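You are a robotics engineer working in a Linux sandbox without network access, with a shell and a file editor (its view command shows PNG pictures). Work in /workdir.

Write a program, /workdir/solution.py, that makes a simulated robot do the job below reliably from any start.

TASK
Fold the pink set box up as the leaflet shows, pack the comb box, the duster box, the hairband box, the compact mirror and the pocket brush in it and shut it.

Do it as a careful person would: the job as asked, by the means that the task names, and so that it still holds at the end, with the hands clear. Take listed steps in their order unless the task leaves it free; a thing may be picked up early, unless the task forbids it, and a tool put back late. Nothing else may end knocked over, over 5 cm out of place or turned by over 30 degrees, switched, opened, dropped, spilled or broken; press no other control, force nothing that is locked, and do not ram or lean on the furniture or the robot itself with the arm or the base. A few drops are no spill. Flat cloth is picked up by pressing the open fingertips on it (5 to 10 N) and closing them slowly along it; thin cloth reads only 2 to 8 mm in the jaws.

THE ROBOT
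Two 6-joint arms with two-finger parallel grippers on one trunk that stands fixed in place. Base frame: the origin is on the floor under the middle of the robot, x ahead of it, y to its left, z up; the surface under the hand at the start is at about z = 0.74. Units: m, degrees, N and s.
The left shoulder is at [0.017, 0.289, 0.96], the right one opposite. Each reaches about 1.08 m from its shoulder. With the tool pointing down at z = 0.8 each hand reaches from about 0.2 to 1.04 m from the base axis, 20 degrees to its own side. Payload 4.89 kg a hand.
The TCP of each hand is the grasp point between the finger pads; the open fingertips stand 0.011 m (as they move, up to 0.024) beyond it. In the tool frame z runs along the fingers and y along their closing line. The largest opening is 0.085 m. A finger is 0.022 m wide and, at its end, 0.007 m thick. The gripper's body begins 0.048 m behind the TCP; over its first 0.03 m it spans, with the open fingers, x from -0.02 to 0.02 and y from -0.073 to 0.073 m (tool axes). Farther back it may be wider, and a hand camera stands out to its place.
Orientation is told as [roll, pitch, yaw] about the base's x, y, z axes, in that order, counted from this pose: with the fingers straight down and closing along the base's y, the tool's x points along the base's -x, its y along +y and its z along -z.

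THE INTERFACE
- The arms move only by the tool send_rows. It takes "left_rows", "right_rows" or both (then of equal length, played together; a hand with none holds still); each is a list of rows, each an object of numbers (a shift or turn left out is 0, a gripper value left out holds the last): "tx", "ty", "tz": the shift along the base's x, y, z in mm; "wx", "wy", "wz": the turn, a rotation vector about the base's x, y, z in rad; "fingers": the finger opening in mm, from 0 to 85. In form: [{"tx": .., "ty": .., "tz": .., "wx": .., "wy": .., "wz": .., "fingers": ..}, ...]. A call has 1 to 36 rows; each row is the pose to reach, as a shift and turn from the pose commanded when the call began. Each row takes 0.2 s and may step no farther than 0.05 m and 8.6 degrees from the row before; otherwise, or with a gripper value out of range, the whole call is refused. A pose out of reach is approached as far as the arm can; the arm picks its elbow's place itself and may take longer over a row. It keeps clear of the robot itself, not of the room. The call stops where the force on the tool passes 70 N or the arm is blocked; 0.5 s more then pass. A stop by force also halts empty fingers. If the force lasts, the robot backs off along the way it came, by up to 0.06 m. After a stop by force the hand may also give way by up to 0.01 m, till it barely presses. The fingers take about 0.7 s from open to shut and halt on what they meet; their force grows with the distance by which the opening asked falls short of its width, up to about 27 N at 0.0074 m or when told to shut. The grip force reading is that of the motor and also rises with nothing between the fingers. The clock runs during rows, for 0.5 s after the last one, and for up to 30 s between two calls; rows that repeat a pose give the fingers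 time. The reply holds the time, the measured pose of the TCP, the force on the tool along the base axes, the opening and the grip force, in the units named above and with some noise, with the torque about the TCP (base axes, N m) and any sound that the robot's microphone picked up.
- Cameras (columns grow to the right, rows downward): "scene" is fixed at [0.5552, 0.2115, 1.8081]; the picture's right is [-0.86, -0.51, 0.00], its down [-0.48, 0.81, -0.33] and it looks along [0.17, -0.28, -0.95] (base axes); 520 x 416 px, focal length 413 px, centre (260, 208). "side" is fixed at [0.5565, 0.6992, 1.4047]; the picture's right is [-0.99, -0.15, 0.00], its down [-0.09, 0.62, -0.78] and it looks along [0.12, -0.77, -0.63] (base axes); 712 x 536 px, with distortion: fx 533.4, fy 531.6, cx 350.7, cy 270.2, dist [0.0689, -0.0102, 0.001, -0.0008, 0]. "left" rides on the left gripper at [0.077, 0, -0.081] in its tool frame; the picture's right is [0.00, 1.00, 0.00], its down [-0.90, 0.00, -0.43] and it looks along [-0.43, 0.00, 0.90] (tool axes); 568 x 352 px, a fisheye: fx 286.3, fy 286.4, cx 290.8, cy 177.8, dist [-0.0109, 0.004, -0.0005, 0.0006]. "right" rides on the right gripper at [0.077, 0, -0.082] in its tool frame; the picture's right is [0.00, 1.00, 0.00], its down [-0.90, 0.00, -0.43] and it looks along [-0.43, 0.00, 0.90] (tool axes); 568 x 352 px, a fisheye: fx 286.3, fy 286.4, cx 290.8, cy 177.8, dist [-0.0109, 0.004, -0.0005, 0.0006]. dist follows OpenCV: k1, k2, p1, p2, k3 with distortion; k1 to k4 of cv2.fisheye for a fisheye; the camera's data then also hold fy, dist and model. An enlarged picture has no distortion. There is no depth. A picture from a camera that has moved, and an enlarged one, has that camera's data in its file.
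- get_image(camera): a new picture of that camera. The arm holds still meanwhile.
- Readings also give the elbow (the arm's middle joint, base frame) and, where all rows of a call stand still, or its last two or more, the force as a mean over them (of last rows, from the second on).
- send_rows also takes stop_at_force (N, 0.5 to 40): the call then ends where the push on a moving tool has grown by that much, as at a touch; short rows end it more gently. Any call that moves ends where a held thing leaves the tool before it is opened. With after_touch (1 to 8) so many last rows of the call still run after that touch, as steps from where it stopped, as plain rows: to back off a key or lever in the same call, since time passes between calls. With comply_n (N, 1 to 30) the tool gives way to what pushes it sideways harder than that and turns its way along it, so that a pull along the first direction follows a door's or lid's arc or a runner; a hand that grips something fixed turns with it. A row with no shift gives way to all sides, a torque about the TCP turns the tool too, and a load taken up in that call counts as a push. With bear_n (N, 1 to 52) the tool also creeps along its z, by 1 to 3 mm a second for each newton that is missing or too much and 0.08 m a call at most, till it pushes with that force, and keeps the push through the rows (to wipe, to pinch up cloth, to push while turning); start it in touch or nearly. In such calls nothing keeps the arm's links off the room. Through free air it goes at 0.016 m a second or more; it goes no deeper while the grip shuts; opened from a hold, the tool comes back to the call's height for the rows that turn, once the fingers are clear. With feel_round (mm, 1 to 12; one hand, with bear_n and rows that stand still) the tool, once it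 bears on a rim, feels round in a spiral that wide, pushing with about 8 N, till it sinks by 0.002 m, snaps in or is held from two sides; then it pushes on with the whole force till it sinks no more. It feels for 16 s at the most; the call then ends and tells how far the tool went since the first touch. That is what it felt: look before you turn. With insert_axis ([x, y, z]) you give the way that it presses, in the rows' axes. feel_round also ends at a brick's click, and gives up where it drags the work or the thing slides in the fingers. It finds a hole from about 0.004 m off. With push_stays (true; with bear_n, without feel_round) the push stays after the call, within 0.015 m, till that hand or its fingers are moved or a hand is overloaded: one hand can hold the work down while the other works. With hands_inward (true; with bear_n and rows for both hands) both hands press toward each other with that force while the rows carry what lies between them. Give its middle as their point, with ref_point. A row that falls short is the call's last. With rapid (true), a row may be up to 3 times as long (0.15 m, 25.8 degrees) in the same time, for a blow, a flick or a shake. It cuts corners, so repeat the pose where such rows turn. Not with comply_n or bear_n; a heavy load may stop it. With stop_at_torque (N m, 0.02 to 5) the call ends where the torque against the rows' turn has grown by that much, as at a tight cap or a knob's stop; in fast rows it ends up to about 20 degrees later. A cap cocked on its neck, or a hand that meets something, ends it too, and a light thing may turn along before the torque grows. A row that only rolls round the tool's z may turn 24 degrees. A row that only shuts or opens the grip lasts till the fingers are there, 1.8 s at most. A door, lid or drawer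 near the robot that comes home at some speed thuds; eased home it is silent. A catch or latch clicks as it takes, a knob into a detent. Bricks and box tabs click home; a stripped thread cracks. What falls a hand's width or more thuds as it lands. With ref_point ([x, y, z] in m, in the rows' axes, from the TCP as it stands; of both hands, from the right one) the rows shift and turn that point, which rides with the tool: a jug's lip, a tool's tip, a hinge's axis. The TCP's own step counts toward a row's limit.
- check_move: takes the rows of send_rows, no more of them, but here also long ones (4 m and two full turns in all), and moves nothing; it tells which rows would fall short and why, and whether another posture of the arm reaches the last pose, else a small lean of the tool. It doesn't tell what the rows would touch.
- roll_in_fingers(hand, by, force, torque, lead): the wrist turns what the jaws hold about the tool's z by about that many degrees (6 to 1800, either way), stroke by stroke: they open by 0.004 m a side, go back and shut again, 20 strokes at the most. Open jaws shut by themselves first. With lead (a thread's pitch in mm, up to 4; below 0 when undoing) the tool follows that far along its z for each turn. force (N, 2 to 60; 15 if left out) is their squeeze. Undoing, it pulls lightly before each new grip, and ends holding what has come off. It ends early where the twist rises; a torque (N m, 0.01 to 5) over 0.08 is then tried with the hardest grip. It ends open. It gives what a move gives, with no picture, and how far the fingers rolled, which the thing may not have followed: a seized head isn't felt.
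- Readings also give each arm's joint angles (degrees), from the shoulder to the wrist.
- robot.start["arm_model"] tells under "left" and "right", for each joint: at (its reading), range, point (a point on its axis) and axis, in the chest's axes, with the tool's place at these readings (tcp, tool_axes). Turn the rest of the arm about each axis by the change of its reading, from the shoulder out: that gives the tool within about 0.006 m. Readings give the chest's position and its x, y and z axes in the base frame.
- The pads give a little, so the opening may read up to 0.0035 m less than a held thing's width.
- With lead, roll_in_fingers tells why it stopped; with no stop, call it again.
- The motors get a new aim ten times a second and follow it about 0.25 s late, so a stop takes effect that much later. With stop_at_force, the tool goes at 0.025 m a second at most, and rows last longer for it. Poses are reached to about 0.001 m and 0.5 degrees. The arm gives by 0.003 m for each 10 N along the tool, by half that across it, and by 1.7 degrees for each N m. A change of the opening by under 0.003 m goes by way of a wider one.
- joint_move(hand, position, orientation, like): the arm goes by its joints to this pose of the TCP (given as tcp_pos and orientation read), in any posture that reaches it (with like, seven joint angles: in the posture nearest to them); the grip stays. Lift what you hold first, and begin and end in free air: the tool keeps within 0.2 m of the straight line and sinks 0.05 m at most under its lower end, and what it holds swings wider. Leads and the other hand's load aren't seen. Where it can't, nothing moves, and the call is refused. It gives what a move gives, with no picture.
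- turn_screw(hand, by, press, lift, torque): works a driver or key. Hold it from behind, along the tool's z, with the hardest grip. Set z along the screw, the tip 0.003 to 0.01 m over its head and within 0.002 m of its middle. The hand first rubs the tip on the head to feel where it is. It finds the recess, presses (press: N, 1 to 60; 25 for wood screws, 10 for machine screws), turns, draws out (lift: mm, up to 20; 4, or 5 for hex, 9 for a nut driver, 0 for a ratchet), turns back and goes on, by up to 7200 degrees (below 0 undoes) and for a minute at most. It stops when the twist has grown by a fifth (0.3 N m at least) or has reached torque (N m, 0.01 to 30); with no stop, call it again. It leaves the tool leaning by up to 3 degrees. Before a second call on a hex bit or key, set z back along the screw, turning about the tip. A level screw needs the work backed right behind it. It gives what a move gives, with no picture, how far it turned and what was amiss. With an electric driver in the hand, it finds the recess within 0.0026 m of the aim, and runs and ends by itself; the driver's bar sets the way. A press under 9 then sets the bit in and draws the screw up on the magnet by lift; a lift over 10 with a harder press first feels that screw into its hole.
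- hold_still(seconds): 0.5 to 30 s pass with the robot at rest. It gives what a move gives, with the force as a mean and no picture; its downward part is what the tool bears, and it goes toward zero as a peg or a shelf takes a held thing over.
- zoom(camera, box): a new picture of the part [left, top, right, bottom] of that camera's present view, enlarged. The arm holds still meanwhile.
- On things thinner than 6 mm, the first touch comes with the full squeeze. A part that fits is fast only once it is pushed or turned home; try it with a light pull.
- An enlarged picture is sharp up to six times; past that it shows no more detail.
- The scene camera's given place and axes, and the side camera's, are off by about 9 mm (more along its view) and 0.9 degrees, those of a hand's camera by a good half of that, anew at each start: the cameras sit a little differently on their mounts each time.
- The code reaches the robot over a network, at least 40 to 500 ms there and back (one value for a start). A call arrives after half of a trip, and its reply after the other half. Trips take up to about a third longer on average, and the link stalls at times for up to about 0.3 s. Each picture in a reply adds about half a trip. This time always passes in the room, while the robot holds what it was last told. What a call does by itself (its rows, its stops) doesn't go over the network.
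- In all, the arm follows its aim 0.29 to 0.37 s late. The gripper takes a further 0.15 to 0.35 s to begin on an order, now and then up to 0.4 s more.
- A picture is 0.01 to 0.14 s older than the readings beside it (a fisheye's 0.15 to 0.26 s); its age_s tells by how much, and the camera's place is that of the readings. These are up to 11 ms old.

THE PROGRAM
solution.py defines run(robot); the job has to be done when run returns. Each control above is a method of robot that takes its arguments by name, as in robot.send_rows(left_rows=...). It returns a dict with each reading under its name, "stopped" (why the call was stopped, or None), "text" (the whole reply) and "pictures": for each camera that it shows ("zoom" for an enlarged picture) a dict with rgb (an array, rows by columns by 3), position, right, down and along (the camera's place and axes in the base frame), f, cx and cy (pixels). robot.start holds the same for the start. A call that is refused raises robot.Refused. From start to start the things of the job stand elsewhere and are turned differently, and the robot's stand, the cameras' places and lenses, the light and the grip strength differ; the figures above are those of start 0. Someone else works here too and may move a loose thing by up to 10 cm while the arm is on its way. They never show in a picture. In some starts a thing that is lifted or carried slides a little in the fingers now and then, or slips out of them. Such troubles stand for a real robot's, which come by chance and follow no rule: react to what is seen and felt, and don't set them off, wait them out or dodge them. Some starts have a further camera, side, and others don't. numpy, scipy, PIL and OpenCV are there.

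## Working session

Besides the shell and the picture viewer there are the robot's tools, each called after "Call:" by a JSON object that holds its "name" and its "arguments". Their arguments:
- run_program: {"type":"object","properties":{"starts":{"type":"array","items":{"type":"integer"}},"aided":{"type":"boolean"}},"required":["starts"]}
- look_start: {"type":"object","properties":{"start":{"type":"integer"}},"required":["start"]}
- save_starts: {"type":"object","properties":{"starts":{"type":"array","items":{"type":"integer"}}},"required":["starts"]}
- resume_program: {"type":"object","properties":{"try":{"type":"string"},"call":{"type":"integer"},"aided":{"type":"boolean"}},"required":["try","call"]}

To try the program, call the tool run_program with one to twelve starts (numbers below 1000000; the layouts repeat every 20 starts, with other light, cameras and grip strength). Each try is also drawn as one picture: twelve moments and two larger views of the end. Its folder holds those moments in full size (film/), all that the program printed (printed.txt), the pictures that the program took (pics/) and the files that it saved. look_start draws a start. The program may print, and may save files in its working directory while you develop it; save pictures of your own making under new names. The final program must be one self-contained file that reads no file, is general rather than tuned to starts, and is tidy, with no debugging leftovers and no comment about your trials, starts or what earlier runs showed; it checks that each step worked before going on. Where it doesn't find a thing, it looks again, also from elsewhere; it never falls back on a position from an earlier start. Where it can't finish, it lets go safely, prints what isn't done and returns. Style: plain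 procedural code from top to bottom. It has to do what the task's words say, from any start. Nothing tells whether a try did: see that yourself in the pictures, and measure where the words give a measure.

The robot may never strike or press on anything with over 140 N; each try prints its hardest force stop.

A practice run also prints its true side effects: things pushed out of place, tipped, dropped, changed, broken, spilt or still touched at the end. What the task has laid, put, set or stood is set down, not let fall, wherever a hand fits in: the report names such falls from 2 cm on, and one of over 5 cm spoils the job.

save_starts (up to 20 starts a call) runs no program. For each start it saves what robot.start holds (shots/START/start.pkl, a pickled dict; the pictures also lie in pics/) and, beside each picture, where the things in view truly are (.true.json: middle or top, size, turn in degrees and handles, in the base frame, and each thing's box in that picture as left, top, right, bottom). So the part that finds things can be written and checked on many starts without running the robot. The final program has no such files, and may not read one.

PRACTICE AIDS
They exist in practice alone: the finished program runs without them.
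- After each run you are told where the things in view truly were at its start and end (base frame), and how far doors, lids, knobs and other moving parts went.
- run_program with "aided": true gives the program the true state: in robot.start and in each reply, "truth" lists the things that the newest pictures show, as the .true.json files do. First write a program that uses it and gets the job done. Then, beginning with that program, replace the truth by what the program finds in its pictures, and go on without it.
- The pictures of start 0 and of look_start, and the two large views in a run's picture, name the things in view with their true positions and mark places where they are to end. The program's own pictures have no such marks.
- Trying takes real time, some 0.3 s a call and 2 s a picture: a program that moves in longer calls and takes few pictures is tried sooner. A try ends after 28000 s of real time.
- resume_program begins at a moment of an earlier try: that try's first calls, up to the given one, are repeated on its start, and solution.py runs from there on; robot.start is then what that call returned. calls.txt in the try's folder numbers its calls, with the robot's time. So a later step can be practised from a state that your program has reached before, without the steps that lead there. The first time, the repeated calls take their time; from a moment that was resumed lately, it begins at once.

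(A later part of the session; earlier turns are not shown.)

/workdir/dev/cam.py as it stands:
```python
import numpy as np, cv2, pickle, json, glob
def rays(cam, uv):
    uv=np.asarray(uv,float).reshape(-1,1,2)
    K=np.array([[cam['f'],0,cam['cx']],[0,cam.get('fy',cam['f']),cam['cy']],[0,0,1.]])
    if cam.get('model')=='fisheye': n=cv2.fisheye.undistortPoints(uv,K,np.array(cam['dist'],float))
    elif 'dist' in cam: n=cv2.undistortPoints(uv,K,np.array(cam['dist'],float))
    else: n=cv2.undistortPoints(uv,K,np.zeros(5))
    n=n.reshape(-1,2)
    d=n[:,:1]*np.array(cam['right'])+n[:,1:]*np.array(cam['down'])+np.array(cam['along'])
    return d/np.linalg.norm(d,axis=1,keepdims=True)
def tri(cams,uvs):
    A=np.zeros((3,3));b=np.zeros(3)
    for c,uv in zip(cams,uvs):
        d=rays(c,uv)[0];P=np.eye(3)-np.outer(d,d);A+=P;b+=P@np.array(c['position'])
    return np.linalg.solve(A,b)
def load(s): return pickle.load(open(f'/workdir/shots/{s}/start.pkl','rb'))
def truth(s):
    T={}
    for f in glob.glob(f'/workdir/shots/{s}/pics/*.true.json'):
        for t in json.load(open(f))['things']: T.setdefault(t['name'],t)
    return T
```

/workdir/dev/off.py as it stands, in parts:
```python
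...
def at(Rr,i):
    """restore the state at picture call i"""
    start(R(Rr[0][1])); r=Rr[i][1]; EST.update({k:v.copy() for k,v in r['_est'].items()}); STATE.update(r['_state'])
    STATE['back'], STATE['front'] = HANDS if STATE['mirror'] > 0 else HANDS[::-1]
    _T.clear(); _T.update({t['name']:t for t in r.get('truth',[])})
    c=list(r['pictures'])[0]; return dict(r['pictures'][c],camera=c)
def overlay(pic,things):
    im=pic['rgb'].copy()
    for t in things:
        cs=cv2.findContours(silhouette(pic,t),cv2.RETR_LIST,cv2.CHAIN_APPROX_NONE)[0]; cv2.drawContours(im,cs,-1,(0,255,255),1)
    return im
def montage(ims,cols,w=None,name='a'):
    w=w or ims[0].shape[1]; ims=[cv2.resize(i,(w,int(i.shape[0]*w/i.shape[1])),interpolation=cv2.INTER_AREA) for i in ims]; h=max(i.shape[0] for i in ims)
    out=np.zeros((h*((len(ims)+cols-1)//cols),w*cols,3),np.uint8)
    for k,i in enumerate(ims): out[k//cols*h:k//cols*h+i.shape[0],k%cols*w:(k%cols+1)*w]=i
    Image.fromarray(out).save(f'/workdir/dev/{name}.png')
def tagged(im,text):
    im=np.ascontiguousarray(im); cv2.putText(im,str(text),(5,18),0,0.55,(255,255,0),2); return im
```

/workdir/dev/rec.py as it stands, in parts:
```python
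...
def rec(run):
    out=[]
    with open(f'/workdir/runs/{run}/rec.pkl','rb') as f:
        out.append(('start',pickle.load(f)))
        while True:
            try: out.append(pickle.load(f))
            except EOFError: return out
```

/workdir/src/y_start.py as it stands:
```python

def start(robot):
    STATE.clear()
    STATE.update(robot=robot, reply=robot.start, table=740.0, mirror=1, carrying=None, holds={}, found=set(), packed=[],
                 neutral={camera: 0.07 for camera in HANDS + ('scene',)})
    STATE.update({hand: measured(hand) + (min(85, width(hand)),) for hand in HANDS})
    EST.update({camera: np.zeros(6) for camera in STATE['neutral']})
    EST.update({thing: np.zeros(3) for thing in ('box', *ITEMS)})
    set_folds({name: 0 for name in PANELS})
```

Call:
{"name": "run_program", "arguments": {"starts": [0,2,9,13,17,19,1,7], "aided": true}}

```text
start 0: the program ran to its end; ended at 569 s after 232 calls; force stops 0; side effects: none; picture: runs/035_start0/film.png
truly, at the start (base frame, m): pink set box middle [0.71, -0.004, 0.741], turned 152.0 degrees; comb box middle [0.833, -0.538, 0.748], turned 132.0 degrees; pink set box inside top [0.709, -0.006, 0.742], turned 152.0 degrees; duster box middle [0.82, -0.245, 0.753], turned 156.0 degrees; hairband box middle [0.901, -0.348, 0.751], turned -68.0 degrees; compact mirror middle [0.793, 0.283, 0.748], turned 17.0 degrees; pocket brush middle [0.649, 0.297, 0.752], turned -66.0 degrees; pink set box lid flap middle [0.559, -0.288, 0.741], turned to 0.0 degrees (shut 90.0, open 0.0); pink set box left lid wing middle [0.715, -0.258, 0.741], turned to 0.0 degrees (shut 90.0, open 0.0); pink set box right side middle [0.593, 0.058, 0.741], turned to 0.0 degrees (shut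 90.0, open 0.0); pink set box right front ear middle [0.646, 0.156, 0.741], turned to -0.0 degrees (shut 90.0, open 0.0); pink set box right back ear middle [0.542, -0.04, 0.741], turned to 0.0 degrees (shut 90.0, open 0.0); pink set box lid middle [0.608, -0.197, 0.741], turned to 0.0 degrees (shut 90.0, open 0.0); pink set box front wall middle [0.762, 0.093, 0.741], turned to -0.0 degrees (shut 90.0, open 0.0); pink set box wall top middle [0.775, 0.118, 0.741], turned to -0.0 degrees (shut 90.0, open 0.0); pink set box left back ear middle [0.775, -0.163, 0.741], turned to 0.0 degrees (shut 90.0, open 0.0)
truly, at the end (base frame, m): pink set box middle [0.693, 0.002, 0.741], turned -179.0 degrees; comb box middle [0.653, -0.025, 0.75], turned -179.0 degrees; pink set box inside top [0.693, 0.001, 0.742], turned -179.0 degrees; duster box middle [0.652, 0.049, 0.755], turned -179.0 degrees; hairband box middle [0.74, 0.041, 0.753], turned 91.0 degrees; compact mirror middle [0.74, -0.035, 0.75], turned -60.0 degrees; pocket brush middle [0.652, -0.065, 0.758], turned -2.0 degrees; pink set box wall top middle [0.692, 0.085, 0.793], turned to 85.1 degrees (shut 90.0, open 0.0); pink set box front wall middle [0.692, 0.087, 0.767], turned to 89.5 degrees (shut 90.0, open 0.0); pink set box inner wall middle [0.692, 0.082, 0.768], turned to 94.1 degrees (shut 90.0, open 0.0); pink set box lid flap middle [0.692, 0.079, 0.765], turned to 85.6 degrees (shut 90.0, open 0.0); pink set box right front ear middle [0.615, 0.084, 0.767], turned to 89.6 degrees (shut 90.0, open 0.0); pink set box left front ear middle [0.768, 0.086, 0.767], turned to 89.6 degrees (shut 90.0, open 0.0); pink set box back wall middle [0.694, -0.083, 0.767], turned to 87.8 degrees (shut 90.0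, open 0.0); pink set box lid middle [0.693, -0.003, 0.79], turned to 94.3 degrees (shut 90.0, open 0.0); pink set box left back ear middle [0.772, -0.079, 0.767], turned to 89.9 degrees (shut 90.0, open 0.0)
truly, parts that move: pink set box lid flap turns from 90 (shut) to 0 (open) degrees: 0 at the start, 0 to 109.8 on the way, 85.6 at the end; pink set box left lid wing turns from 90 (shut) to 0 (open) degrees: 0 at the start, 0 to 162.3 on the way, 93.6 at the end; pink set box right side turns from 90 (shut) to 0 (open) degrees: 0 at the start, 0 to 149.9 on the way, 89.1 at the end; pink set box right front ear turns from 90 (shut) to 0 (open) degrees: -0 at the start, -27.7 to 158.7 on the way, 89.6 at the end; pink set box right back ear turns from 90 (shut) to 0 (open) degrees: 0 at the start, -27.7 to 161.6 on the way, 91.8 at the end; pink set box lid turns from 90 (shut) to 0 (open) degrees: 0 at the start, -1 to 94.3 on the way, 94.3 at the end; pink set box front wall turns from 90 (shut) to 0 (open) degrees: -0 at the start, -0 to 90.6 on the way, 89.5 at the end; pink set box wall top turns from 90 (shut) to 0 (open) degrees: -0 at the start, -0 to 88.1 on the way, 85.1 at the end
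CRASH

start 2: the program ran to its end; ended at 120 s after 59 calls; force stops 0; side effects: travel box is still touched; picture: runs/035_start2/film.png
truly, at the start (base frame, m): pink set box middle [0.545, -0.058, 0.741], turned 171.0 degrees; comb box middle [0.464, -0.305, 0.75], turned 27.0 degrees; pink set box inside top [0.544, -0.059, 0.742], turned 171.0 degrees; duster box middle [0.616, -0.368, 0.755], turned 150.0 degrees; hairband box middle [0.711, -0.495, 0.751], turned 52.0 degrees; compact mirror middle [0.488, 0.253, 0.748], turned 101.0 degrees; pocket brush middle [0.747, 0.332, 0.752], turned 139.0 degrees; pink set box inner wall middle [0.571, 0.107, 0.741], turned to 0.0 degrees (shut 90.0, open 0.0); pink set box wall top middle [0.566, 0.08, 0.741], turned to 0.0 degrees (shut 90.0, open 0.0); pink set box front wall middle [0.562, 0.052, 0.741], turned to -0.0 degrees (shut 90.0, open 0.0); pink set box right front ear middle [0.432, 0.073, 0.741], turned to -0.0 degrees (shut 90.0, open 0.0); pink set box left front ear middle [0.692, 0.032, 0.741], turned to 0.0 degrees (shut 90.0, open 0.0); pink set box lid flap middle [0.494, -0.374, 0.741], turned to 0.0 degrees (shut 90.0, open 0.0); pink set box left lid wing middle [0.632, -0.296, 0.741], turned to -0.0 degrees (shut 90.0, open 0.0); pink set box lid middle [0.511, -0.273, 0.741], turned to -0.0 degrees (shut 90.0, open 0.0); pink set box right side middle [0.414, -0.037, 0.741], turned to -0.0 degrees (shut 90.0, open 0.0)
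truly, at the end (base frame, m): pink set box middle [0.545, -0.058, 0.741], turned 171.0 degrees; comb box middle [0.463, -0.506, 0.748], turned 28.0 degrees; pink set box inside top [0.545, -0.059, 0.742], turned 171.0 degrees; duster box middle [0.584, -0.499, 0.753], turned 150.0 degrees; hairband box middle [0.711, -0.495, 0.751], turned 52.0 degrees; compact mirror middle [0.488, 0.253, 0.748], turned 101.0 degrees; pocket brush middle [0.747, 0.332, 0.752], turned 139.0 degrees; pink set box back wall middle [0.528, -0.167, 0.741], turned to 0.1 degrees (shut 90.0, open 0.0); pink set box right back ear middle [0.398, -0.146, 0.741], turned to 0.1 degrees (shut 90.0, open 0.0); pink set box left back ear middle [0.658, -0.187, 0.741], turned to 0.2 degrees (shut 90.0, open 0.0); pink set box lid middle [0.511, -0.273, 0.741], turned to -0.1 degrees (shut 90.0, open 0.0); pink set box right side middle [0.415, -0.037, 0.741], turned to 0.2 degrees (shut 90.0, open 0.0); pink set box left side middle [0.676, -0.078, 0.741], turned to 0.1 degrees (shut 90.0, open 0.0); pink set box front wall middle [0.562, 0.052, 0.741], turned to 0.0 degrees (shut 90.0, open 0.0); pink set box right lid wing middle [0.389, -0.257, 0.741], turned to -0.0 degrees (shut 90.0, open 0.0); pink set box left lid wing middle [0.632, -0.295, 0.741], turned to -0.0 degrees (shut 90.0, open 0.0)
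truly, parts that move: pink set box inner wall turns from 90 (shut) to 0 (open) degrees: 0 at the start, 0 to 0 on the way, -0 at the end; pink set box wall top turns from 90 (shut) to 0 (open) degrees: 0 at the start, 0 to 0 on the way, -0 at the end; pink set box front wall turns from 90 (shut) to 0 (open) degrees: -0 at the start, -0 to -0 on the way, 0 at the end; pink set box right front ear turns from 90 (shut) to 0 (open) degrees: -0 at the start, -0 to -0 on the way, 0 at the end; pink set box left front ear turns from 90 (shut) to 0 (open) degrees: 0 at the start, 0 to 0 on the way, 0 at the end; pink set box lid flap turns from 90 (shut) to 0 (open) degrees: 0 at the start, 0 to 0 on the way, 0 at the end; pink set box left lid wing turns from 90 (shut) to 0 (open) degrees: -0 at the start, -0 to -0 on the way, -0 at the end; pink set box lid turns from 90 (shut) to 0 (open) degrees: -0 at the start, -0.1 to 0.1 on the way, -0.1 at the end
CRASH

start 9: the program ran to its end; ended at 550 s after 247 calls; force stops 0; side effects: none; picture: runs/035_start9/film.png
truly, at the start (base frame, m): pink set box middle [0.782, 0.119, 0.741], turned 167.0 degrees; comb box middle [1.037, -0.342, 0.748], turned -105.0 degrees; pink set box inside top [0.782, 0.117, 0.742], turned 167.0 degrees; duster box middle [0.95, -0.202, 0.753], turned 164.0 degrees; hairband box middle [0.621, -0.302, 0.751], turned 60.0 degrees; compact mirror middle [0.615, 0.435, 0.748], turned -168.0 degrees; pocket brush middle [0.763, 0.447, 0.752], turned 124.0 degrees; pink set box right front ear middle [0.679, 0.257, 0.741], turned to -0.0 degrees (shut 90.0, open 0.0); pink set box right side middle [0.654, 0.148, 0.741], turned to 0.0 degrees (shut 90.0, open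 0.0); pink set box right back ear middle [0.629, 0.041, 0.741], turned to 0.0 degrees (shut 90.0, open 0.0); pink set box front wall middle [0.807, 0.227, 0.741], turned to -0.0 degrees (shut 90.0, open 0.0); pink set box wall top middle [0.813, 0.254, 0.741], turned to -0.0 degrees (shut 90.0, open 0.0); pink set box inner wall middle [0.819, 0.281, 0.741], turned to -0.0 degrees (shut 90.0, open 0.0)
truly, at the end (base frame, m): pink set box middle [0.69, 0.111, 0.741], turned 169.0 degrees; comb box middle [0.65, 0.123, 0.75], turned 168.0 degrees; pink set box inside top [0.689, 0.11, 0.742], turned 169.0 degrees; duster box middle [0.659, 0.165, 0.755], turned 169.0 degrees; hairband box middle [0.749, 0.138, 0.753], turned 79.0 degrees; compact mirror middle [0.729, 0.066, 0.75], turned 90.0 degrees; pocket brush middle [0.651, 0.076, 0.754], turned 167.0 degrees; pink set box wall top middle [0.706, 0.192, 0.793], turned to 86.1 degrees (shut 90.0, open 0.0); pink set box lid middle [0.689, 0.105, 0.79], turned to 94.3 degrees (shut 90.0, open 0.0); pink set box front wall middle [0.706, 0.194, 0.767], turned to 89.5 degrees (shut 90.0, open 0.0); pink set box inner wall middle [0.705, 0.189, 0.768], turned to 93.2 degrees (shut 90.0, open 0.0); pink set box lid flap middle [0.705, 0.185, 0.765], turned to 85.5 degrees (shut 90.0, open 0.0); pink set box right front ear middle [0.63, 0.207, 0.767], turned to 89.6 degrees (shut 90.0, open 0.0); pink set box left front ear middle [0.781, 0.176, 0.767], turned to 89.6 degrees (shut 90.0, open 0.0); pink set box left lid wing middle [0.788, 0.088, 0.769], turned to 93.1 degrees (shut 90.0, open 0.0); pink set box right lid wing middle [0.59, 0.128, 0.769], turned to 93.2 degrees (shut 90.0, open 0.0)
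truly, parts that move: pink set box right front ear turns from 90 (shut) to 0 (open) degrees: -0 at the start, -27.7 to 155 on the way, 89.6 at the end; pink set box right side turns from 90 (shut) to 0 (open) degrees: 0 at the start, 0 to 149.3 on the way, 89.5 at the end; pink set box right back ear turns from 90 (shut) to 0 (open) degrees: 0 at the start, -27.7 to 158 on the way, 89.4 at the end; pink set box front wall turns from 90 (shut) to 0 (open) degrees: -0 at the start, -0 to 90.6 on the way, 89.5 at the end; pink set box wall top turns from 90 (shut) to 0 (open) degrees: -0 at the start, -0 to 88.2 on the way, 86.1 at the end; pink set box inner wall turns from 90 (shut) to 0 (open) degrees: -0 at the start, -0 to 136.3 on the way, 93.2 at the end; pink set box left front ear turns from 90 (shut) to 0 (open) degrees: -0 at the start, -27.7 to 154.9 on the way, 89.6 at the end; pink set box left side turns from 90 (shut) to 0 (open) degrees: 0 at the start, 0 to 149.7 on the way, 89.1 at the end
CRASH

start 13: the program ran to its end; ended at 96 s after 41 calls; force stops 1, the hardest at 70 N; side effects: travel box back is still touched; picture: runs/035_start13/film.png
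truly, at the start (base frame, m): pink set box middle [0.645, 0.051, 0.741], turned 155.0 degrees; comb box middle [0.604, -0.418, 0.748], turned -58.0 degrees; pink set box inside top [0.645, 0.05, 0.742], turned 155.0 degrees; duster box middle [0.776, -0.229, 0.753], turned 15.0 degrees; hairband box middle [0.781, -0.34, 0.751], turned -4.0 degrees; compact mirror middle [0.55, 0.295, 0.748], turned -37.0 degrees; pocket brush middle [0.932, 0.34, 0.752], turned -95.0 degrees; pink set box right front ear middle [0.574, 0.208, 0.741], turned to -0.0 degrees (shut 90.0, open 0.0); pink set box right side middle [0.526, 0.107, 0.741], turned to 0.0 degrees (shut 90.0, open 0.0); pink set box lid flap middle [0.508, -0.239, 0.741], turned to 0.0 degrees (shut 90.0, open 0.0); pink set box left lid wing middle [0.662, -0.202, 0.741], turned to 0.0 degrees (shut 90.0, open 0.0); pink set box lid middle [0.552, -0.146, 0.741], turned to 0.0 degrees (shut 90.0, open 0.0); pink set box front wall middle [0.693, 0.151, 0.741], turned to -0.0 degrees (shut 90.0, open 0.0); pink set box right back ear middle [0.479, 0.008, 0.741], turned to 0.0 degrees (shut 90.0, open 0.0); pink set box wall top middle [0.705, 0.176, 0.741], turned to -0.0 degrees (shut 90.0, open 0.0); pink set box inner wall middle [0.717, 0.202, 0.741], turned to -0.0 degrees (shut 90.0, open 0.0)
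truly, at the end (base frame, m): pink set box middle [0.645, 0.051, 0.741], turned 155.0 degrees; comb box middle [0.604, -0.418, 0.748], turned -58.0 degrees; pink set box inside top [0.645, 0.05, 0.742], turned 155.0 degrees; duster box middle [0.877, -0.413, 0.753], turned 15.0 degrees; hairband box middle [0.781, -0.34, 0.751], turned -4.0 degrees; compact mirror middle [0.55, 0.295, 0.748], turned -37.0 degrees; pocket brush middle [0.932, 0.34, 0.752], turned -95.0 degrees; pink set box back wall middle [0.598, -0.049, 0.741], turned to 0.0 degrees (shut 90.0, open 0.0); pink set box right front ear middle [0.574, 0.208, 0.741], turned to 0.0 degrees (shut 90.0, open 0.0); pink set box right side middle [0.526, 0.107, 0.741], turned to 0.1 degrees (shut 90.0, open 0.0); pink set box left back ear middle [0.717, -0.105, 0.741], turned to 0.1 degrees (shut 90.0, open 0.0); pink set box right back ear middle [0.479, 0.008, 0.741], turned to 0.1 degrees (shut 90.0, open 0.0); pink set box lid middle [0.552, -0.146, 0.741], turned to -0.0 degrees (shut 90.0, open 0.0); pink set box left side middle [0.765, -0.006, 0.741], turned to 0.1 degrees (shut 90.0, open 0.0); pink set box front wall middle [0.693, 0.151, 0.741], turned to 0.0 degrees (shut 90.0, open 0.0); pink set box left lid wing middle [0.662, -0.202, 0.741], turned to 0.0 degrees (shut 90.0, open 0.0)
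truly, parts that move: pink set box right front ear turns from 90 (shut) to 0 (open) degrees: -0 at the start, -0 to -0 on the way, 0 at the end; pink set box right side turns from 90 (shut) to 0 (open) degrees: 0 at the start, 0 to 0.1 on the way, 0.1 at the end; pink set box lid flap turns from 90 (shut) to 0 (open) degrees: 0 at the start, 0 to 0 on the way, 0 at the end; pink set box left lid wing turns from 90 (shut) to 0 (open) degrees: 0 at the start, 0 to 0 on the way, 0 at the end; pink set box lid turns from 90 (shut) to 0 (open) degrees: 0 at the start, -0.1 to 0 on the way, -0 at the end; pink set box front wall turns from 90 (shut) to 0 (open) degrees: -0 at the start, -0 to -0 on the way, 0 at the end; pink set box right back ear turns from 90 (shut) to 0 (open) degrees: 0 at the start, 0 to 0.1 on the way, 0.1 at the end; pink set box wall top turns from 90 (shut) to 0 (open) degrees: -0 at the start, -0 to -0 on the way, -0 at the end
CRASH

start 17: the program ran to its end; ended at 170 s after 81 calls; force stops 0; side effects: none; picture: runs/035_start17/film.png
truly, at the start (base frame, m): pink set box middle [0.723, -0.2, 0.741], turned 14.0 degrees; comb box middle [0.958, -0.404, 0.748], turned -40.0 degrees; pink set box inside top [0.722, -0.199, 0.742], turned 14.0 degrees; duster box middle [0.66, -0.535, 0.753], turned 176.0 degrees; hairband box middle [0.564, -0.482, 0.751], turned 113.0 degrees; compact mirror middle [0.62, 0.216, 0.748], turned 164.0 degrees; pocket brush middle [0.734, 0.234, 0.752], turned 166.0 degrees; pink set box left front ear middle [0.621, -0.34, 0.741], turned to -0.0 degrees (shut 90.0, open 0.0); pink set box left side middle [0.594, -0.232, 0.741], turned to 0.0 degrees (shut 90.0, open 0.0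); pink set box left lid wing middle [0.55, -0.015, 0.741], turned to 0.0 degrees (shut 90.0, open 0.0); pink set box lid flap middle [0.646, 0.111, 0.741], turned to 0.0 degrees (shut 90.0, open 0.0); pink set box lid middle [0.671, 0.011, 0.741], turned to 0.0 degrees (shut 90.0, open 0.0); pink set box left back ear middle [0.568, -0.125, 0.741], turned to 0.0 degrees (shut 90.0, open 0.0); pink set box wall top middle [0.756, -0.336, 0.741], turned to -0.0 degrees (shut 90.0, open 0.0); pink set box inner wall middle [0.762, -0.363, 0.741], turned to -0.0 degrees (shut 90.0, open 0.0); pink set box front wall middle [0.749, -0.308, 0.741], turned to -0.0 degrees (shut 90.0, open 0.0)
truly, at the end (base frame, m): pink set box middle [0.662, -0.141, 0.741], turned 13.0 degrees; comb box middle [0.878, -0.474, 0.748], turned -40.0 degrees; pink set box inside top [0.662, -0.14, 0.742], turned 13.0 degrees; duster box middle [0.66, -0.535, 0.753], turned 176.0 degrees; hairband box middle [0.564, -0.482, 0.751], turned 113.0 degrees; compact mirror middle [0.59, 0.306, 0.748], turned 164.0 degrees; pocket brush middle [0.784, 0.274, 0.753], turned 166.0 degrees; pink set box front wall middle [0.688, -0.249, 0.741], turned to 0.0 degrees (shut 90.0, open 0.0); pink set box wall top middle [0.694, -0.276, 0.741], turned to -0.0 degrees (shut 90.0, open 0.0); pink set box left front ear middle [0.578, -0.275, 0.767], turned to -11.7 degrees (shut 90.0, open 0.0); pink set box inner wall middle [0.701, -0.304, 0.741], turned to -0.0 degrees (shut 90.0, open 0.0); pink set box left side middle [0.558, -0.166, 0.767], turned to 88.2 degrees (shut 90.0, open 0.0); pink set box right front ear middle [0.816, -0.219, 0.741], turned to 0.0 degrees (shut 90.0, open 0.0); pink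 set box right side middle [0.791, -0.111, 0.741], turned to 0.1 degrees (shut 90.0, open 0.0); pink set box back wall middle [0.636, -0.033, 0.741], turned to -0.0 degrees (shut 90.0, open 0.0); pink set box left back ear middle [0.527, -0.061, 0.767], turned to -11.7 degrees (shut 90.0, open 0.0)
truly, parts that move: pink set box left front ear turns from 90 (shut) to 0 (open) degrees: -0 at the start, -27.7 to -0 on the way, -11.7 at the end; pink set box left side turns from 90 (shut) to 0 (open) degrees: 0 at the start, 0 to 150.1 on the way, 88.2 at the end; pink set box left lid wing turns from 90 (shut) to 0 (open) degrees: 0 at the start, 0 to 0 on the way, 0 at the end; pink set box lid flap turns from 90 (shut) to 0 (open) degrees: 0 at the start, 0 to 0 on the way, 0 at the end; pink set box lid turns from 90 (shut) to 0 (open) degrees: 0 at the start, -0.1 to 0 on the way, -0.1 at the end; pink set box left back ear turns from 90 (shut) to 0 (open) degrees: 0 at the start, -27.7 to 0.1 on the way, -11.7 at the end; pink set box wall top turns from 90 (shut) to 0 (open) degrees: -0 at the start, -0 to -0 on the way, -0 at the end; pink set box inner wall turns from 90 (shut) to 0 (open) degrees: -0 at the start, -0 to -0 on the way, -0 at the end
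CRASH

start 19: the program ran to its end; ended at 332 s after 131 calls; force stops 0; side effects: travel box lid is still touched; picture: runs/035_start19/film.png
truly, at the start (base frame, m): pink set box middle [0.637, -0.007, 0.741], turned 161.0 degrees; comb box middle [0.483, -0.323, 0.75], turned 76.0 degrees; pink set box inside top [0.637, -0.008, 0.742], turned 161.0 degrees; duster box middle [0.861, -0.296, 0.753], turned -124.0 degrees; hairband box middle [0.686, -0.383, 0.751], turned 170.0 degrees; compact mirror middle [0.614, 0.354, 0.748], turned -129.0 degrees; pocket brush middle [0.834, 0.357, 0.752], turned 129.0 degrees; pink set box inner wall middle [0.691, 0.151, 0.741], turned to -0.0 degrees (shut 90.0, open 0.0); pink set box lid middle [0.567, -0.213, 0.741], turned to -0.0 degrees (shut 90.0, open 0.0); pink set box wall top middle [0.682, 0.125, 0.741], turned to -0.0 degrees (shut 90.0, open 0.0); pink set box left lid wing middle [0.682, -0.256, 0.741], turned to 0.0 degrees (shut 90.0, open 0.0); pink set box lid flap middle [0.534, -0.311, 0.741], turned to -0.0 degrees (shut 90.0, open 0.0); pink set box front wall middle [0.673, 0.098, 0.741], turned to -0.0 degrees (shut 90.0, open 0.0); pink set box right front ear middle [0.549, 0.141, 0.741], turned to -0.0 degrees (shut 90.0, open 0.0); pink set box back wall middle [0.602, -0.112, 0.741], turned to -0.0 degrees (shut 90.0, open 0.0); pink set box left back ear middle [0.726, -0.154, 0.741], turned to 0.0 degrees (shut 90.0, open 0.0)
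truly, at the end (base frame, m): pink set box middle [0.608, -0.007, 0.741], turned 172.0 degrees; comb box middle [0.482, -0.454, 0.748], turned 77.0 degrees; pink set box inside top [0.608, -0.008, 0.742], turned 172.0 degrees; duster box middle [0.861, -0.296, 0.753], turned -124.0 degrees; hairband box middle [0.725, -0.435, 0.751], turned 169.0 degrees; compact mirror middle [0.614, 0.354, 0.748], turned -129.0 degrees; pocket brush middle [0.834, 0.357, 0.752], turned 129.0 degrees; pink set box back wall middle [0.592, -0.117, 0.741], turned to -0.1 degrees (shut 90.0, open 0.0); pink set box lid middle [0.576, -0.223, 0.741], turned to 0.1 degrees (shut 90.0, open 0.0); pink set box left back ear middle [0.674, -0.099, 0.767], turned to 92.9 degrees (shut 90.0, open 0.0); pink set box right back ear middle [0.519, -0.076, 0.767], turned to 91.5 degrees (shut 90.0, open 0.0); pink set box left lid wing middle [0.676, -0.241, 0.762], turned to 93.5 degrees (shut 90.0, open 0.0); pink set box right lid wing middle [0.454, -0.208, 0.741], turned to 0.2 degrees (shut 90.0, open 0.0); pink set box lid flap middle [0.561, -0.325, 0.741], turned to 0.1 degrees (shut 90.0, open 0.0); pink set box left side middle [0.713, -0.023, 0.767], turned to 90.1 degrees (shut 90.0, open 0.0); pink set box right side middle [0.503, 0.008, 0.767], turned to 89.1 degrees (shut 90.0, open 0.0)
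truly, parts that move: pink set box inner wall turns from 90 (shut) to 0 (open) degrees: -0 at the start, -0 to 138.5 on the way, 92.6 at the end; pink set box lid turns from 90 (shut) to 0 (open) degrees: -0 at the start, -0.7 to 0.1 on the way, 0.1 at the end; pink set box wall top turns from 90 (shut) to 0 (open) degrees: -0 at the start, -0 to 88.1 on the way, 86.6 at the end; pink set box left lid wing turns from 90 (shut) to 0 (open) degrees: 0 at the start, 0 to 161.9 on the way, 93.5 at the end; pink set box lid flap turns from 90 (shut) to 0 (open) degrees: -0 at the start, -0.1 to 0.1 on the way, 0.1 at the end; pink set box front wall turns from 90 (shut) to 0 (open) degrees: -0 at the start, -0 to 90.6 on the way, 89.5 at the end; pink set box right front ear turns from 90 (shut) to 0 (open) degrees: -0 at the start, -27.7 to 155.1 on the way, 89.6 at the end; pink set box back wall turns from 90 (shut) to 0 (open) degrees: -0 at the start, -0.1 to 0.6 on the way, -0.1 at the end
CRASH

start 1: the program ran to its end; ended at 74 s after 38 calls; force stops 0; side effects: none; picture: runs/035_start1/film.png
truly, at the start (base frame, m): pink set box middle [0.612, -0.014, 0.741], turned 177.0 degrees; comb box middle [0.514, -0.47, 0.748], turned -163.0 degrees; pink set box inside top [0.612, -0.016, 0.742], turned 177.0 degrees; duster box middle [0.833, -0.181, 0.753], turned 12.0 degrees; hairband box middle [0.549, -0.372, 0.752], turned 141.0 degrees; compact mirror middle [0.539, 0.407, 0.748], turned 50.0 degrees; pocket brush middle [0.712, 0.349, 0.752], turned -75.0 degrees; pink set box right front ear middle [0.486, 0.104, 0.741], turned to -0.0 degrees (shut 90.0, open 0.0); pink set box inner wall middle [0.621, 0.152, 0.741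], turned to -0.0 degrees (shut 90.0, open 0.0); pink set box wall top middle [0.62, 0.125, 0.741], turned to -0.0 degrees (shut 90.0, open 0.0); pink set box front wall middle [0.618, 0.096, 0.741], turned to -0.0 degrees (shut 90.0, open 0.0); pink set box right lid wing middle [0.476, -0.228, 0.741], turned to 0.0 degrees (shut 90.0, open 0.0); pink set box lid middle [0.599, -0.232, 0.741], turned to -0.0 degrees (shut 90.0, open 0.0); pink set box right back ear middle [0.474, -0.117, 0.741], turned to 0.0 degrees (shut 90.0, open 0.0); pink set box back wall middle [0.605, -0.125, 0.741], turned to -0.0 degrees (shut 90.0, open 0.0); pink set box right side middle [0.48, -0.007, 0.741], turned to 0.0 degrees (shut 90.0, open 0.0)
truly, at the end (base frame, m): pink set box middle [0.612, -0.014, 0.741], turned 177.0 degrees; comb box middle [0.514, -0.47, 0.748], turned -163.0 degrees; pink set box inside top [0.612, -0.016, 0.742], turned 177.0 degrees; duster box middle [0.833, -0.181, 0.753], turned 12.0 degrees; hairband box middle [0.628, -0.473, 0.751], turned 141.0 degrees; compact mirror middle [0.539, 0.407, 0.748], turned 50.0 degrees; pocket brush middle [0.712, 0.349, 0.752], turned -75.0 degrees; pink set box front wall middle [0.618, 0.096, 0.741], turned to 0.0 degrees (shut 90.0, open 0.0); pink set box wall top middle [0.62, 0.125, 0.741], turned to -0.0 degrees (shut 90.0, open 0.0); pink set box inner wall middle [0.621, 0.152, 0.741], turned to -0.0 degrees (shut 90.0, open 0.0); pink set box right front ear middle [0.486, 0.104, 0.741], turned to 0.0 degrees (shut 90.0, open 0.0); pink set box left front ear middle [0.75, 0.09, 0.741], turned to 0.0 degrees (shut 90.0, open 0.0); pink set box right side middle [0.48, -0.007, 0.741], turned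 to 0.0 degrees (shut 90.0, open 0.0); pink set box left side middle [0.744, -0.022, 0.741], turned to 0.0 degrees (shut 90.0, open 0.0); pink set box back wall middle [0.605, -0.125, 0.741], turned to 0.0 degrees (shut 90.0, open 0.0); leaflet middle [0.88, 0.094, 0.873], turned -93.0 degrees
truly, parts that move: pink set box right front ear turns from 90 (shut) to 0 (open) degrees: -0 at the start, -0 to -0 on the way, 0 at the end; pink set box inner wall turns from 90 (shut) to 0 (open) degrees: -0 at the start, -0 to -0 on the way, -0 at the end; pink set box wall top turns from 90 (shut) to 0 (open) degrees: -0 at the start, -0 to -0 on the way, -0 at the end; pink set box front wall turns from 90 (shut) to 0 (open) degrees: -0 at the start, -0 to -0 on the way, 0 at the end; pink set box right lid wing turns from 90 (shut) to 0 (open) degrees: 0 at the start, 0 to 0 on the way, 0 at the end; pink set box lid turns from 90 (shut) to 0 (open) degrees: -0 at the start, -0 to -0 on the way, 0 at the end; pink set box right back ear turns from 90 (shut) to 0 (open) degrees: 0 at the start, 0 to 0 on the way, 0 at the end; pink set box back wall turns from 90 (shut) to 0 (open) degrees: -0 at the start, -0 to -0 on the way, 0 at the end
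CRASH

start 7: the program ran to its end; ended at 197 s after 77 calls; force stops 0; side effects: travel box is still touched; picture: runs/035_start7/film.png
truly, at the start (base frame, m): pink set box middle [0.619, -0.036, 0.741], turned -159.0 degrees; comb box middle [0.695, -0.559, 0.748], turned -33.0 degrees; pink set box inside top [0.62, -0.038, 0.742], turned -159.0 degrees; duster box middle [0.482, -0.358, 0.753], turned 95.0 degrees; hairband box middle [0.6, -0.359, 0.752], turned 107.0 degrees; compact mirror middle [0.573, 0.395, 0.748], turned -120.0 degrees; pocket brush middle [0.735, 0.258, 0.752], turned -124.0 degrees; pink set box right lid wing middle [0.585, -0.287, 0.741], turned to -0.0 degrees (shut 90.0, open 0.0); pink set box lid flap middle [0.736, -0.335, 0.741], turned to 0.0 degrees (shut 90.0, open 0.0); pink set box lid middle [0.698, -0.239, 0.741], turned to -0.0 degrees (shut 90.0, open 0.0); pink set box left front ear middle [0.702, 0.115, 0.741], turned to -0.0 degrees (shut 90.0, open 0.0); pink set box wall top middle [0.569, 0.093, 0.741], turned to -0.0 degrees (shut 90.0, open 0.0); pink set box front wall middle [0.579, 0.067, 0.741], turned to -0.0 degrees (shut 90.0, open 0.0); pink set box inner wall middle [0.559, 0.119, 0.741], turned to -0.0 degrees (shut 90.0, open 0.0); pink set box right back ear middle [0.537, -0.187, 0.741], turned to 0.0 degrees (shut 90.0, open 0.0); pink set box left side middle [0.742, 0.012, 0.741], turned to -0.0 degrees (shut 90.0, open 0.0)
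truly, at the end (base frame, m): pink set box middle [0.606, -0.038, 0.741], turned -164.0 degrees; comb box middle [0.695, -0.559, 0.748], turned -33.0 degrees; pink set box inside top [0.606, -0.04, 0.742], turned -164.0 degrees; duster box middle [0.471, -0.448, 0.753], turned 95.0 degrees; hairband box middle [0.589, -0.498, 0.751], turned 107.0 degrees; compact mirror middle [0.573, 0.395, 0.748], turned -120.0 degrees; pocket brush middle [0.735, 0.258, 0.752], turned -124.0 degrees; pink set box back wall middle [0.637, -0.145, 0.741], turned to 0.3 degrees (shut 90.0, open 0.0); pink set box right back ear middle [0.526, -0.175, 0.767], turned to -18.5 degrees (shut 90.0, open 0.0); pink set box left back ear middle [0.749, -0.107, 0.767], turned to -28.7 degrees (shut 90.0, open 0.0); pink set box right side middle [0.504, -0.068, 0.767], turned to 89.9 degrees (shut 90.0, open 0.0); pink set box left side middle [0.707, -0.009, 0.767], turned to 92.1 degrees (shut 90.0, open 0.0); pink set box lid middle [0.667, -0.247, 0.741], turned to -0.3 degrees (shut 90.0, open 0.0); pink set box front wall middle [0.574, 0.068, 0.741], turned to 0.0 degrees (shut 90.0, open 0.0); pink set box right lid wing middle [0.55, -0.286, 0.741], turned to 0.0 degrees (shut 90.0, open 0.0); pink set box left lid wing middle [0.786, -0.216, 0.741], turned to 0.2 degrees (shut 90.0, open 0.0)
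truly, parts that move: pink set box right lid wing turns from 90 (shut) to 0 (open) degrees: -0 at the start, -0 to -0 on the way, 0 at the end; pink set box lid flap turns from 90 (shut) to 0 (open) degrees: 0 at the start, 0 to 0.2 on the way, 0.2 at the end; pink set box lid turns from 90 (shut) to 0 (open) degrees: -0 at the start, -0.3 to -0 on the way, -0.3 at the end; pink set box left front ear turns from 90 (shut) to 0 (open) degrees: -0 at the start, -56.5 to -0 on the way, -28.7 at the end; pink set box wall top turns from 90 (shut) to 0 (open) degrees: -0 at the start, -0 to -0 on the way, -0 at the end; pink set box front wall turns from 90 (shut) to 0 (open) degrees: -0 at the start, -0 to 0.1 on the way, 0 at the end; pink set box inner wall turns from 90 (shut) to 0 (open) degrees: -0 at the start, -0 to -0 on the way, -0 at the end; pink set box right back ear turns from 90 (shut) to 0 (open) degrees: 0 at the start, -41 to 0.1 on the way, -18.5 at the end
CRASH
```

```bash
cd /workdir; cat > dev/tl.sh <<'E'
#!/bin/bash
# tl.sh run n : last n log lines before the traceback, with the error
for d in /workdir/runs/$1; do echo "== $(basename $d)"; grep -v '^  File\|^    \|^Traceback\|^$\|^END' $d/log.txt | tail -$2 | cut -c1-${3:-170}; done
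E
chmod +x dev/tl.sh; dev/tl.sh '035_start*' 7
```

```text
== 035_start0
[230] look pic left 
   > box sup=0.50 [696.   4. -89.] err=(3.3,-1.9,0.11) far wall=93 near wall=85 far wing=93 near wing=91 flap=90
[231] look t=568.1 
[232] look pic right 
   > search box sup=0.00 [696.   4. -89.] err=(3.4,-1.8,0.20)
   > box sup=0.00 [696.   4. -89.] err=(3.4,-1.8,0.20) far wall=93 near wall=84 far wing=93 near wing=91 flap=90
<run_path>.Failed: the box is not where it was
== 035_start1
   > hairband box sup=0.96 [ 628. -473.  -39.] err=(0.2,-0.2,0.2) 
[36] park t=69.3 
[37] look t=73.6 
[38] look pic left 
   > search box sup=0.15 [1112. -114.   14.] err=(-214.9,462.1,106.84)
   > box sup=0.15 [1112. -114.   14.] err=(-214.9,462.1,106.84) 
<run_path>.Failed: the box is not where it was
== 035_start13
[37] look t=83.1 
[38] look pic left 
   > box sup=0.72 [ 645.   49. -115.] err=(0.6,1.7,0.09) 
[39] hold t=89.4 B(-6,4,18) 
[40] catch_edge t=93.9 B(-6,4,18) 
[41] catch_edge t=95.8 F(0,0,3) B(-0,-0,3) stops so far: 1, the hardest at 70 N stopped in row 6 (left hand): the force on the tool passed its limit at 70 N (the readings
<run_path>.Failed: stopped in row 6 (left hand): the force on the tool passed its limit at 70 N (the readings are from after the stop); the commanded pose is now the meas
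== 035_start17
[78] drag_box t=165.4 w=2.1 
[79] drag_box t=167.1 Ns=88
[80] look t=169.6 
[81] look pic right 
   > search box sup=0.19 [ 701. -339.   99.] err=(8.0,-201.3,-4.62)
   > box sup=0.19 [ 701. -339.   99.] err=(8.0,-201.3,-4.62) near wall=87
<run_path>.Failed: the box is not where it was
== 035_start19
[128] overfold t=326.1 F(-3,-2,17) 
[129] overfold t=327.7 F(-3,-1,18) Fw=94
[130] look t=331.9 F(-2,-2,17) 
[131] look pic right 
   > search box sup=0.11 [ 567. -219.  261.] err=(-6.7,215.9,-0.71)
   > box sup=0.11 [ 567. -219.  261.] err=(-6.7,215.9,-0.71) far wall=89 near wall=88 far wing=92
<run_path>.Failed: the box is not where it was
== 035_start2
[56] overfold t=114.5 B(-6,2,23) 
[57] overfold t=116.0 B(-5,2,22) 
[58] look t=119.8 B(-6,2,23) 
[59] look pic left 
   > search box sup=0.17 [545. -54.  81.] err=(0.5,3.9,179.87)
   > box sup=0.17 [545. -54.  81.] err=(0.5,3.9,179.87) near wall=90
<run_path>.Failed: the box is not where it was
== 035_start7
[74] overfold t=190.6 F(5,1,4) B(-7,1,20) Ffe=-56 Fs=157 Fbe=-56
[75] overfold t=192.3 B(-7,1,19) Ffe=-29 Fs=92 Fbe=-29
[76] look t=196.5 B(-5,1,20) 
[77] look pic left 
   > search box sup=0.36 [582.  38. 107.] err=(1.0,80.0,-179.74)
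   > box sup=0.36 [582.  38. 107.] err=(1.0,80.0,-179.74) far wall=91 near wall=89
<run_path>.Failed: the box is not where it was
== 035_start9
[244] shut_lid t=545.4 B(-1,6,16) 
[245] shut_lid t=547.5 lid=94 flap=86
[246] look t=550.2 
[247] look pic left 
   > search box sup=0.27 [ 708.  180. -101.] err=(3.6,-71.4,-0.44)
   > box sup=0.27 [ 708.  180. -101.] err=(3.6,-71.4,-0.44) far wall=93 near wall=85 far wing=93 near wing=92 flap=90
<run_path>.Failed: the box is not where it was
```

```bash
cd /workdir; cat > dev/t8.py <<'E'
exec(open('/workdir/dev/off.py').read())
# usage: run:call ...
ims=[]
for a in sys.argv[2:]:
    r,i=a.split(':'); Rr=rec(r); pic=at(Rr,int(i)); im=overlay(pic,['box'])
    ims.append(tagged(im,a))
montage(ims,int(sys.argv[1]))
E
cat dev/rec.py; python3 dev/t8.py 2 035_start1:38 035_start17:81 035_start19:131 035_start2:59 035_start7:77 035_start0:232; grep '> box\|pic' runs/035_start0/log.txt | cut -c1-110 | head -70
```

```text
import pickle, numpy as np
def rec(run):
    out=[]
    with open(f'/workdir/runs/{run}/rec.pkl','rb') as f:
        out.append(('start',pickle.load(f)))
        while True:
            try: out.append(pickle.load(f))
            except EOFError: return out
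[2] survey pic scene 
[10] calibrate pic left 
[11] calibrate pic right 
[13] calibrate pic left 
[14] calibrate pic right 
[16] calibrate pic left 
[17] calibrate pic right 
[19] take_scene pic scene 
[20] take_scene pic scene 
[21] take_scene pic scene 
[22] take_scene pic scene 
[24] close_in pic right 
[26] close_in pic right 
[27] pick_up t=54.7 
[28] pick_up t=57.2 
[29] pick_up t=59.1 w=27.5 
[35] set_down pic right 
[38] look pic left 
   > box sup=0.68 [ 709.   -5. -118.] err=(-0.4,0.3,0.04) 
[46] look pic left 
   > box sup=0.68 [ 712.   -6. -119.] err=(-0.1,0.6,0.02) near wall=87
[54] look pic left 
   > box sup=0.69 [690.   0. -90.] err=(-0.0,0.2,0.09) near wall=87
[56] look pic left 
   > box sup=0.65 [690.   0. -90.] err=(-0.3,0.3,0.07) near wall=87
[64] look pic left 
   > box sup=0.59 [689.   0. -89.] err=(-0.4,-0.1,0.10) far wall=87 near wall=87
[70] look pic left 
   > box sup=0.66 [689.   1. -90.] err=(-0.9,-0.4,-0.14) far wall=86 near wall=88
[76] look pic left 
   > box sup=0.73 [690.   1. -89.] err=(0.1,-0.2,-0.14) far wall=87 near wall=87
[95] look pic left 
   > box sup=0.61 [689.   2. -89.] err=(-1.0,-1.5,-0.09) far wall=88 near wall=89
[97] look pic right 
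   > box sup=0.64 [689.   0. -89.] err=(-0.8,0.2,0.03) far wall=89 near wall=89
[103] look pic right 
   > box sup=0.73 [690.   0. -89.] err=(-1.5,0.4,0.05) far wall=89 near wall=89
[108] look pic right 
   > box sup=0.79 [690.  -0. -89.] err=(-0.7,1.0,0.06) far wall=89 near wall=88
[110] look pic right 
   > box sup=0.70 [690.   0. -89.] err=(-0.9,0.7,0.08) far wall=89 near wall=88
[118] look pic right 
   > box sup=0.70 [691.  -0. -90.] err=(-0.9,0.8,0.14) far wall=89 near wall=88 far wing=93
[125] look pic right 
   > box sup=0.70 [691.  -0. -89.] err=(-1.1,0.2,-0.01) far wall=89 near wall=88 far wing=93 near wing=92
[132] look pic right 
   > box sup=0.69 [691.  -2. -89.] err=(-1.2,2.1,0.05) far wall=89 near wall=88 far wing=93 near wing=92 flap=
[135] close_in pic right 
[137] close_in pic right 
[138] pick_up t=363.1 
[139] pick_up t=365.2 
[140] pick_up t=367.1 w=29.7 
[142] pack pic right 
   > box sup=0.27 [693. -29. -88.] err=(0.3,29.2,0.78) far wall=89 near wall=88 far wing=92 near wing=92 flap=
[147] set_down pic right 
[149] close_in pic right 
[151] close_in pic right 
[152] pick_up t=391.8 
[153] pick_up t=394.3 
[154] pick_up t=396.2 w=27.4 
[156] pack pic right 
   > box sup=0.49 [692.   2. -89.] err=(0.0,-1.5,0.17) far wall=89 near wall=91 far wing=94 near wing=90 flap=
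[161] set_down pic right 
[163] close_in pic right 
[165] close_in pic right 
[166] pick_up t=420.6 
[167] pick_up t=422.9 
[168] pick_up t=424.8 w=39.3 
[170] pack pic right 
   > box sup=0.60 [690.   4. -89.] err=(-2.2,-0.7,0.03) far wall=89 near wall=90 far wing=94 near wing=90 flap
```

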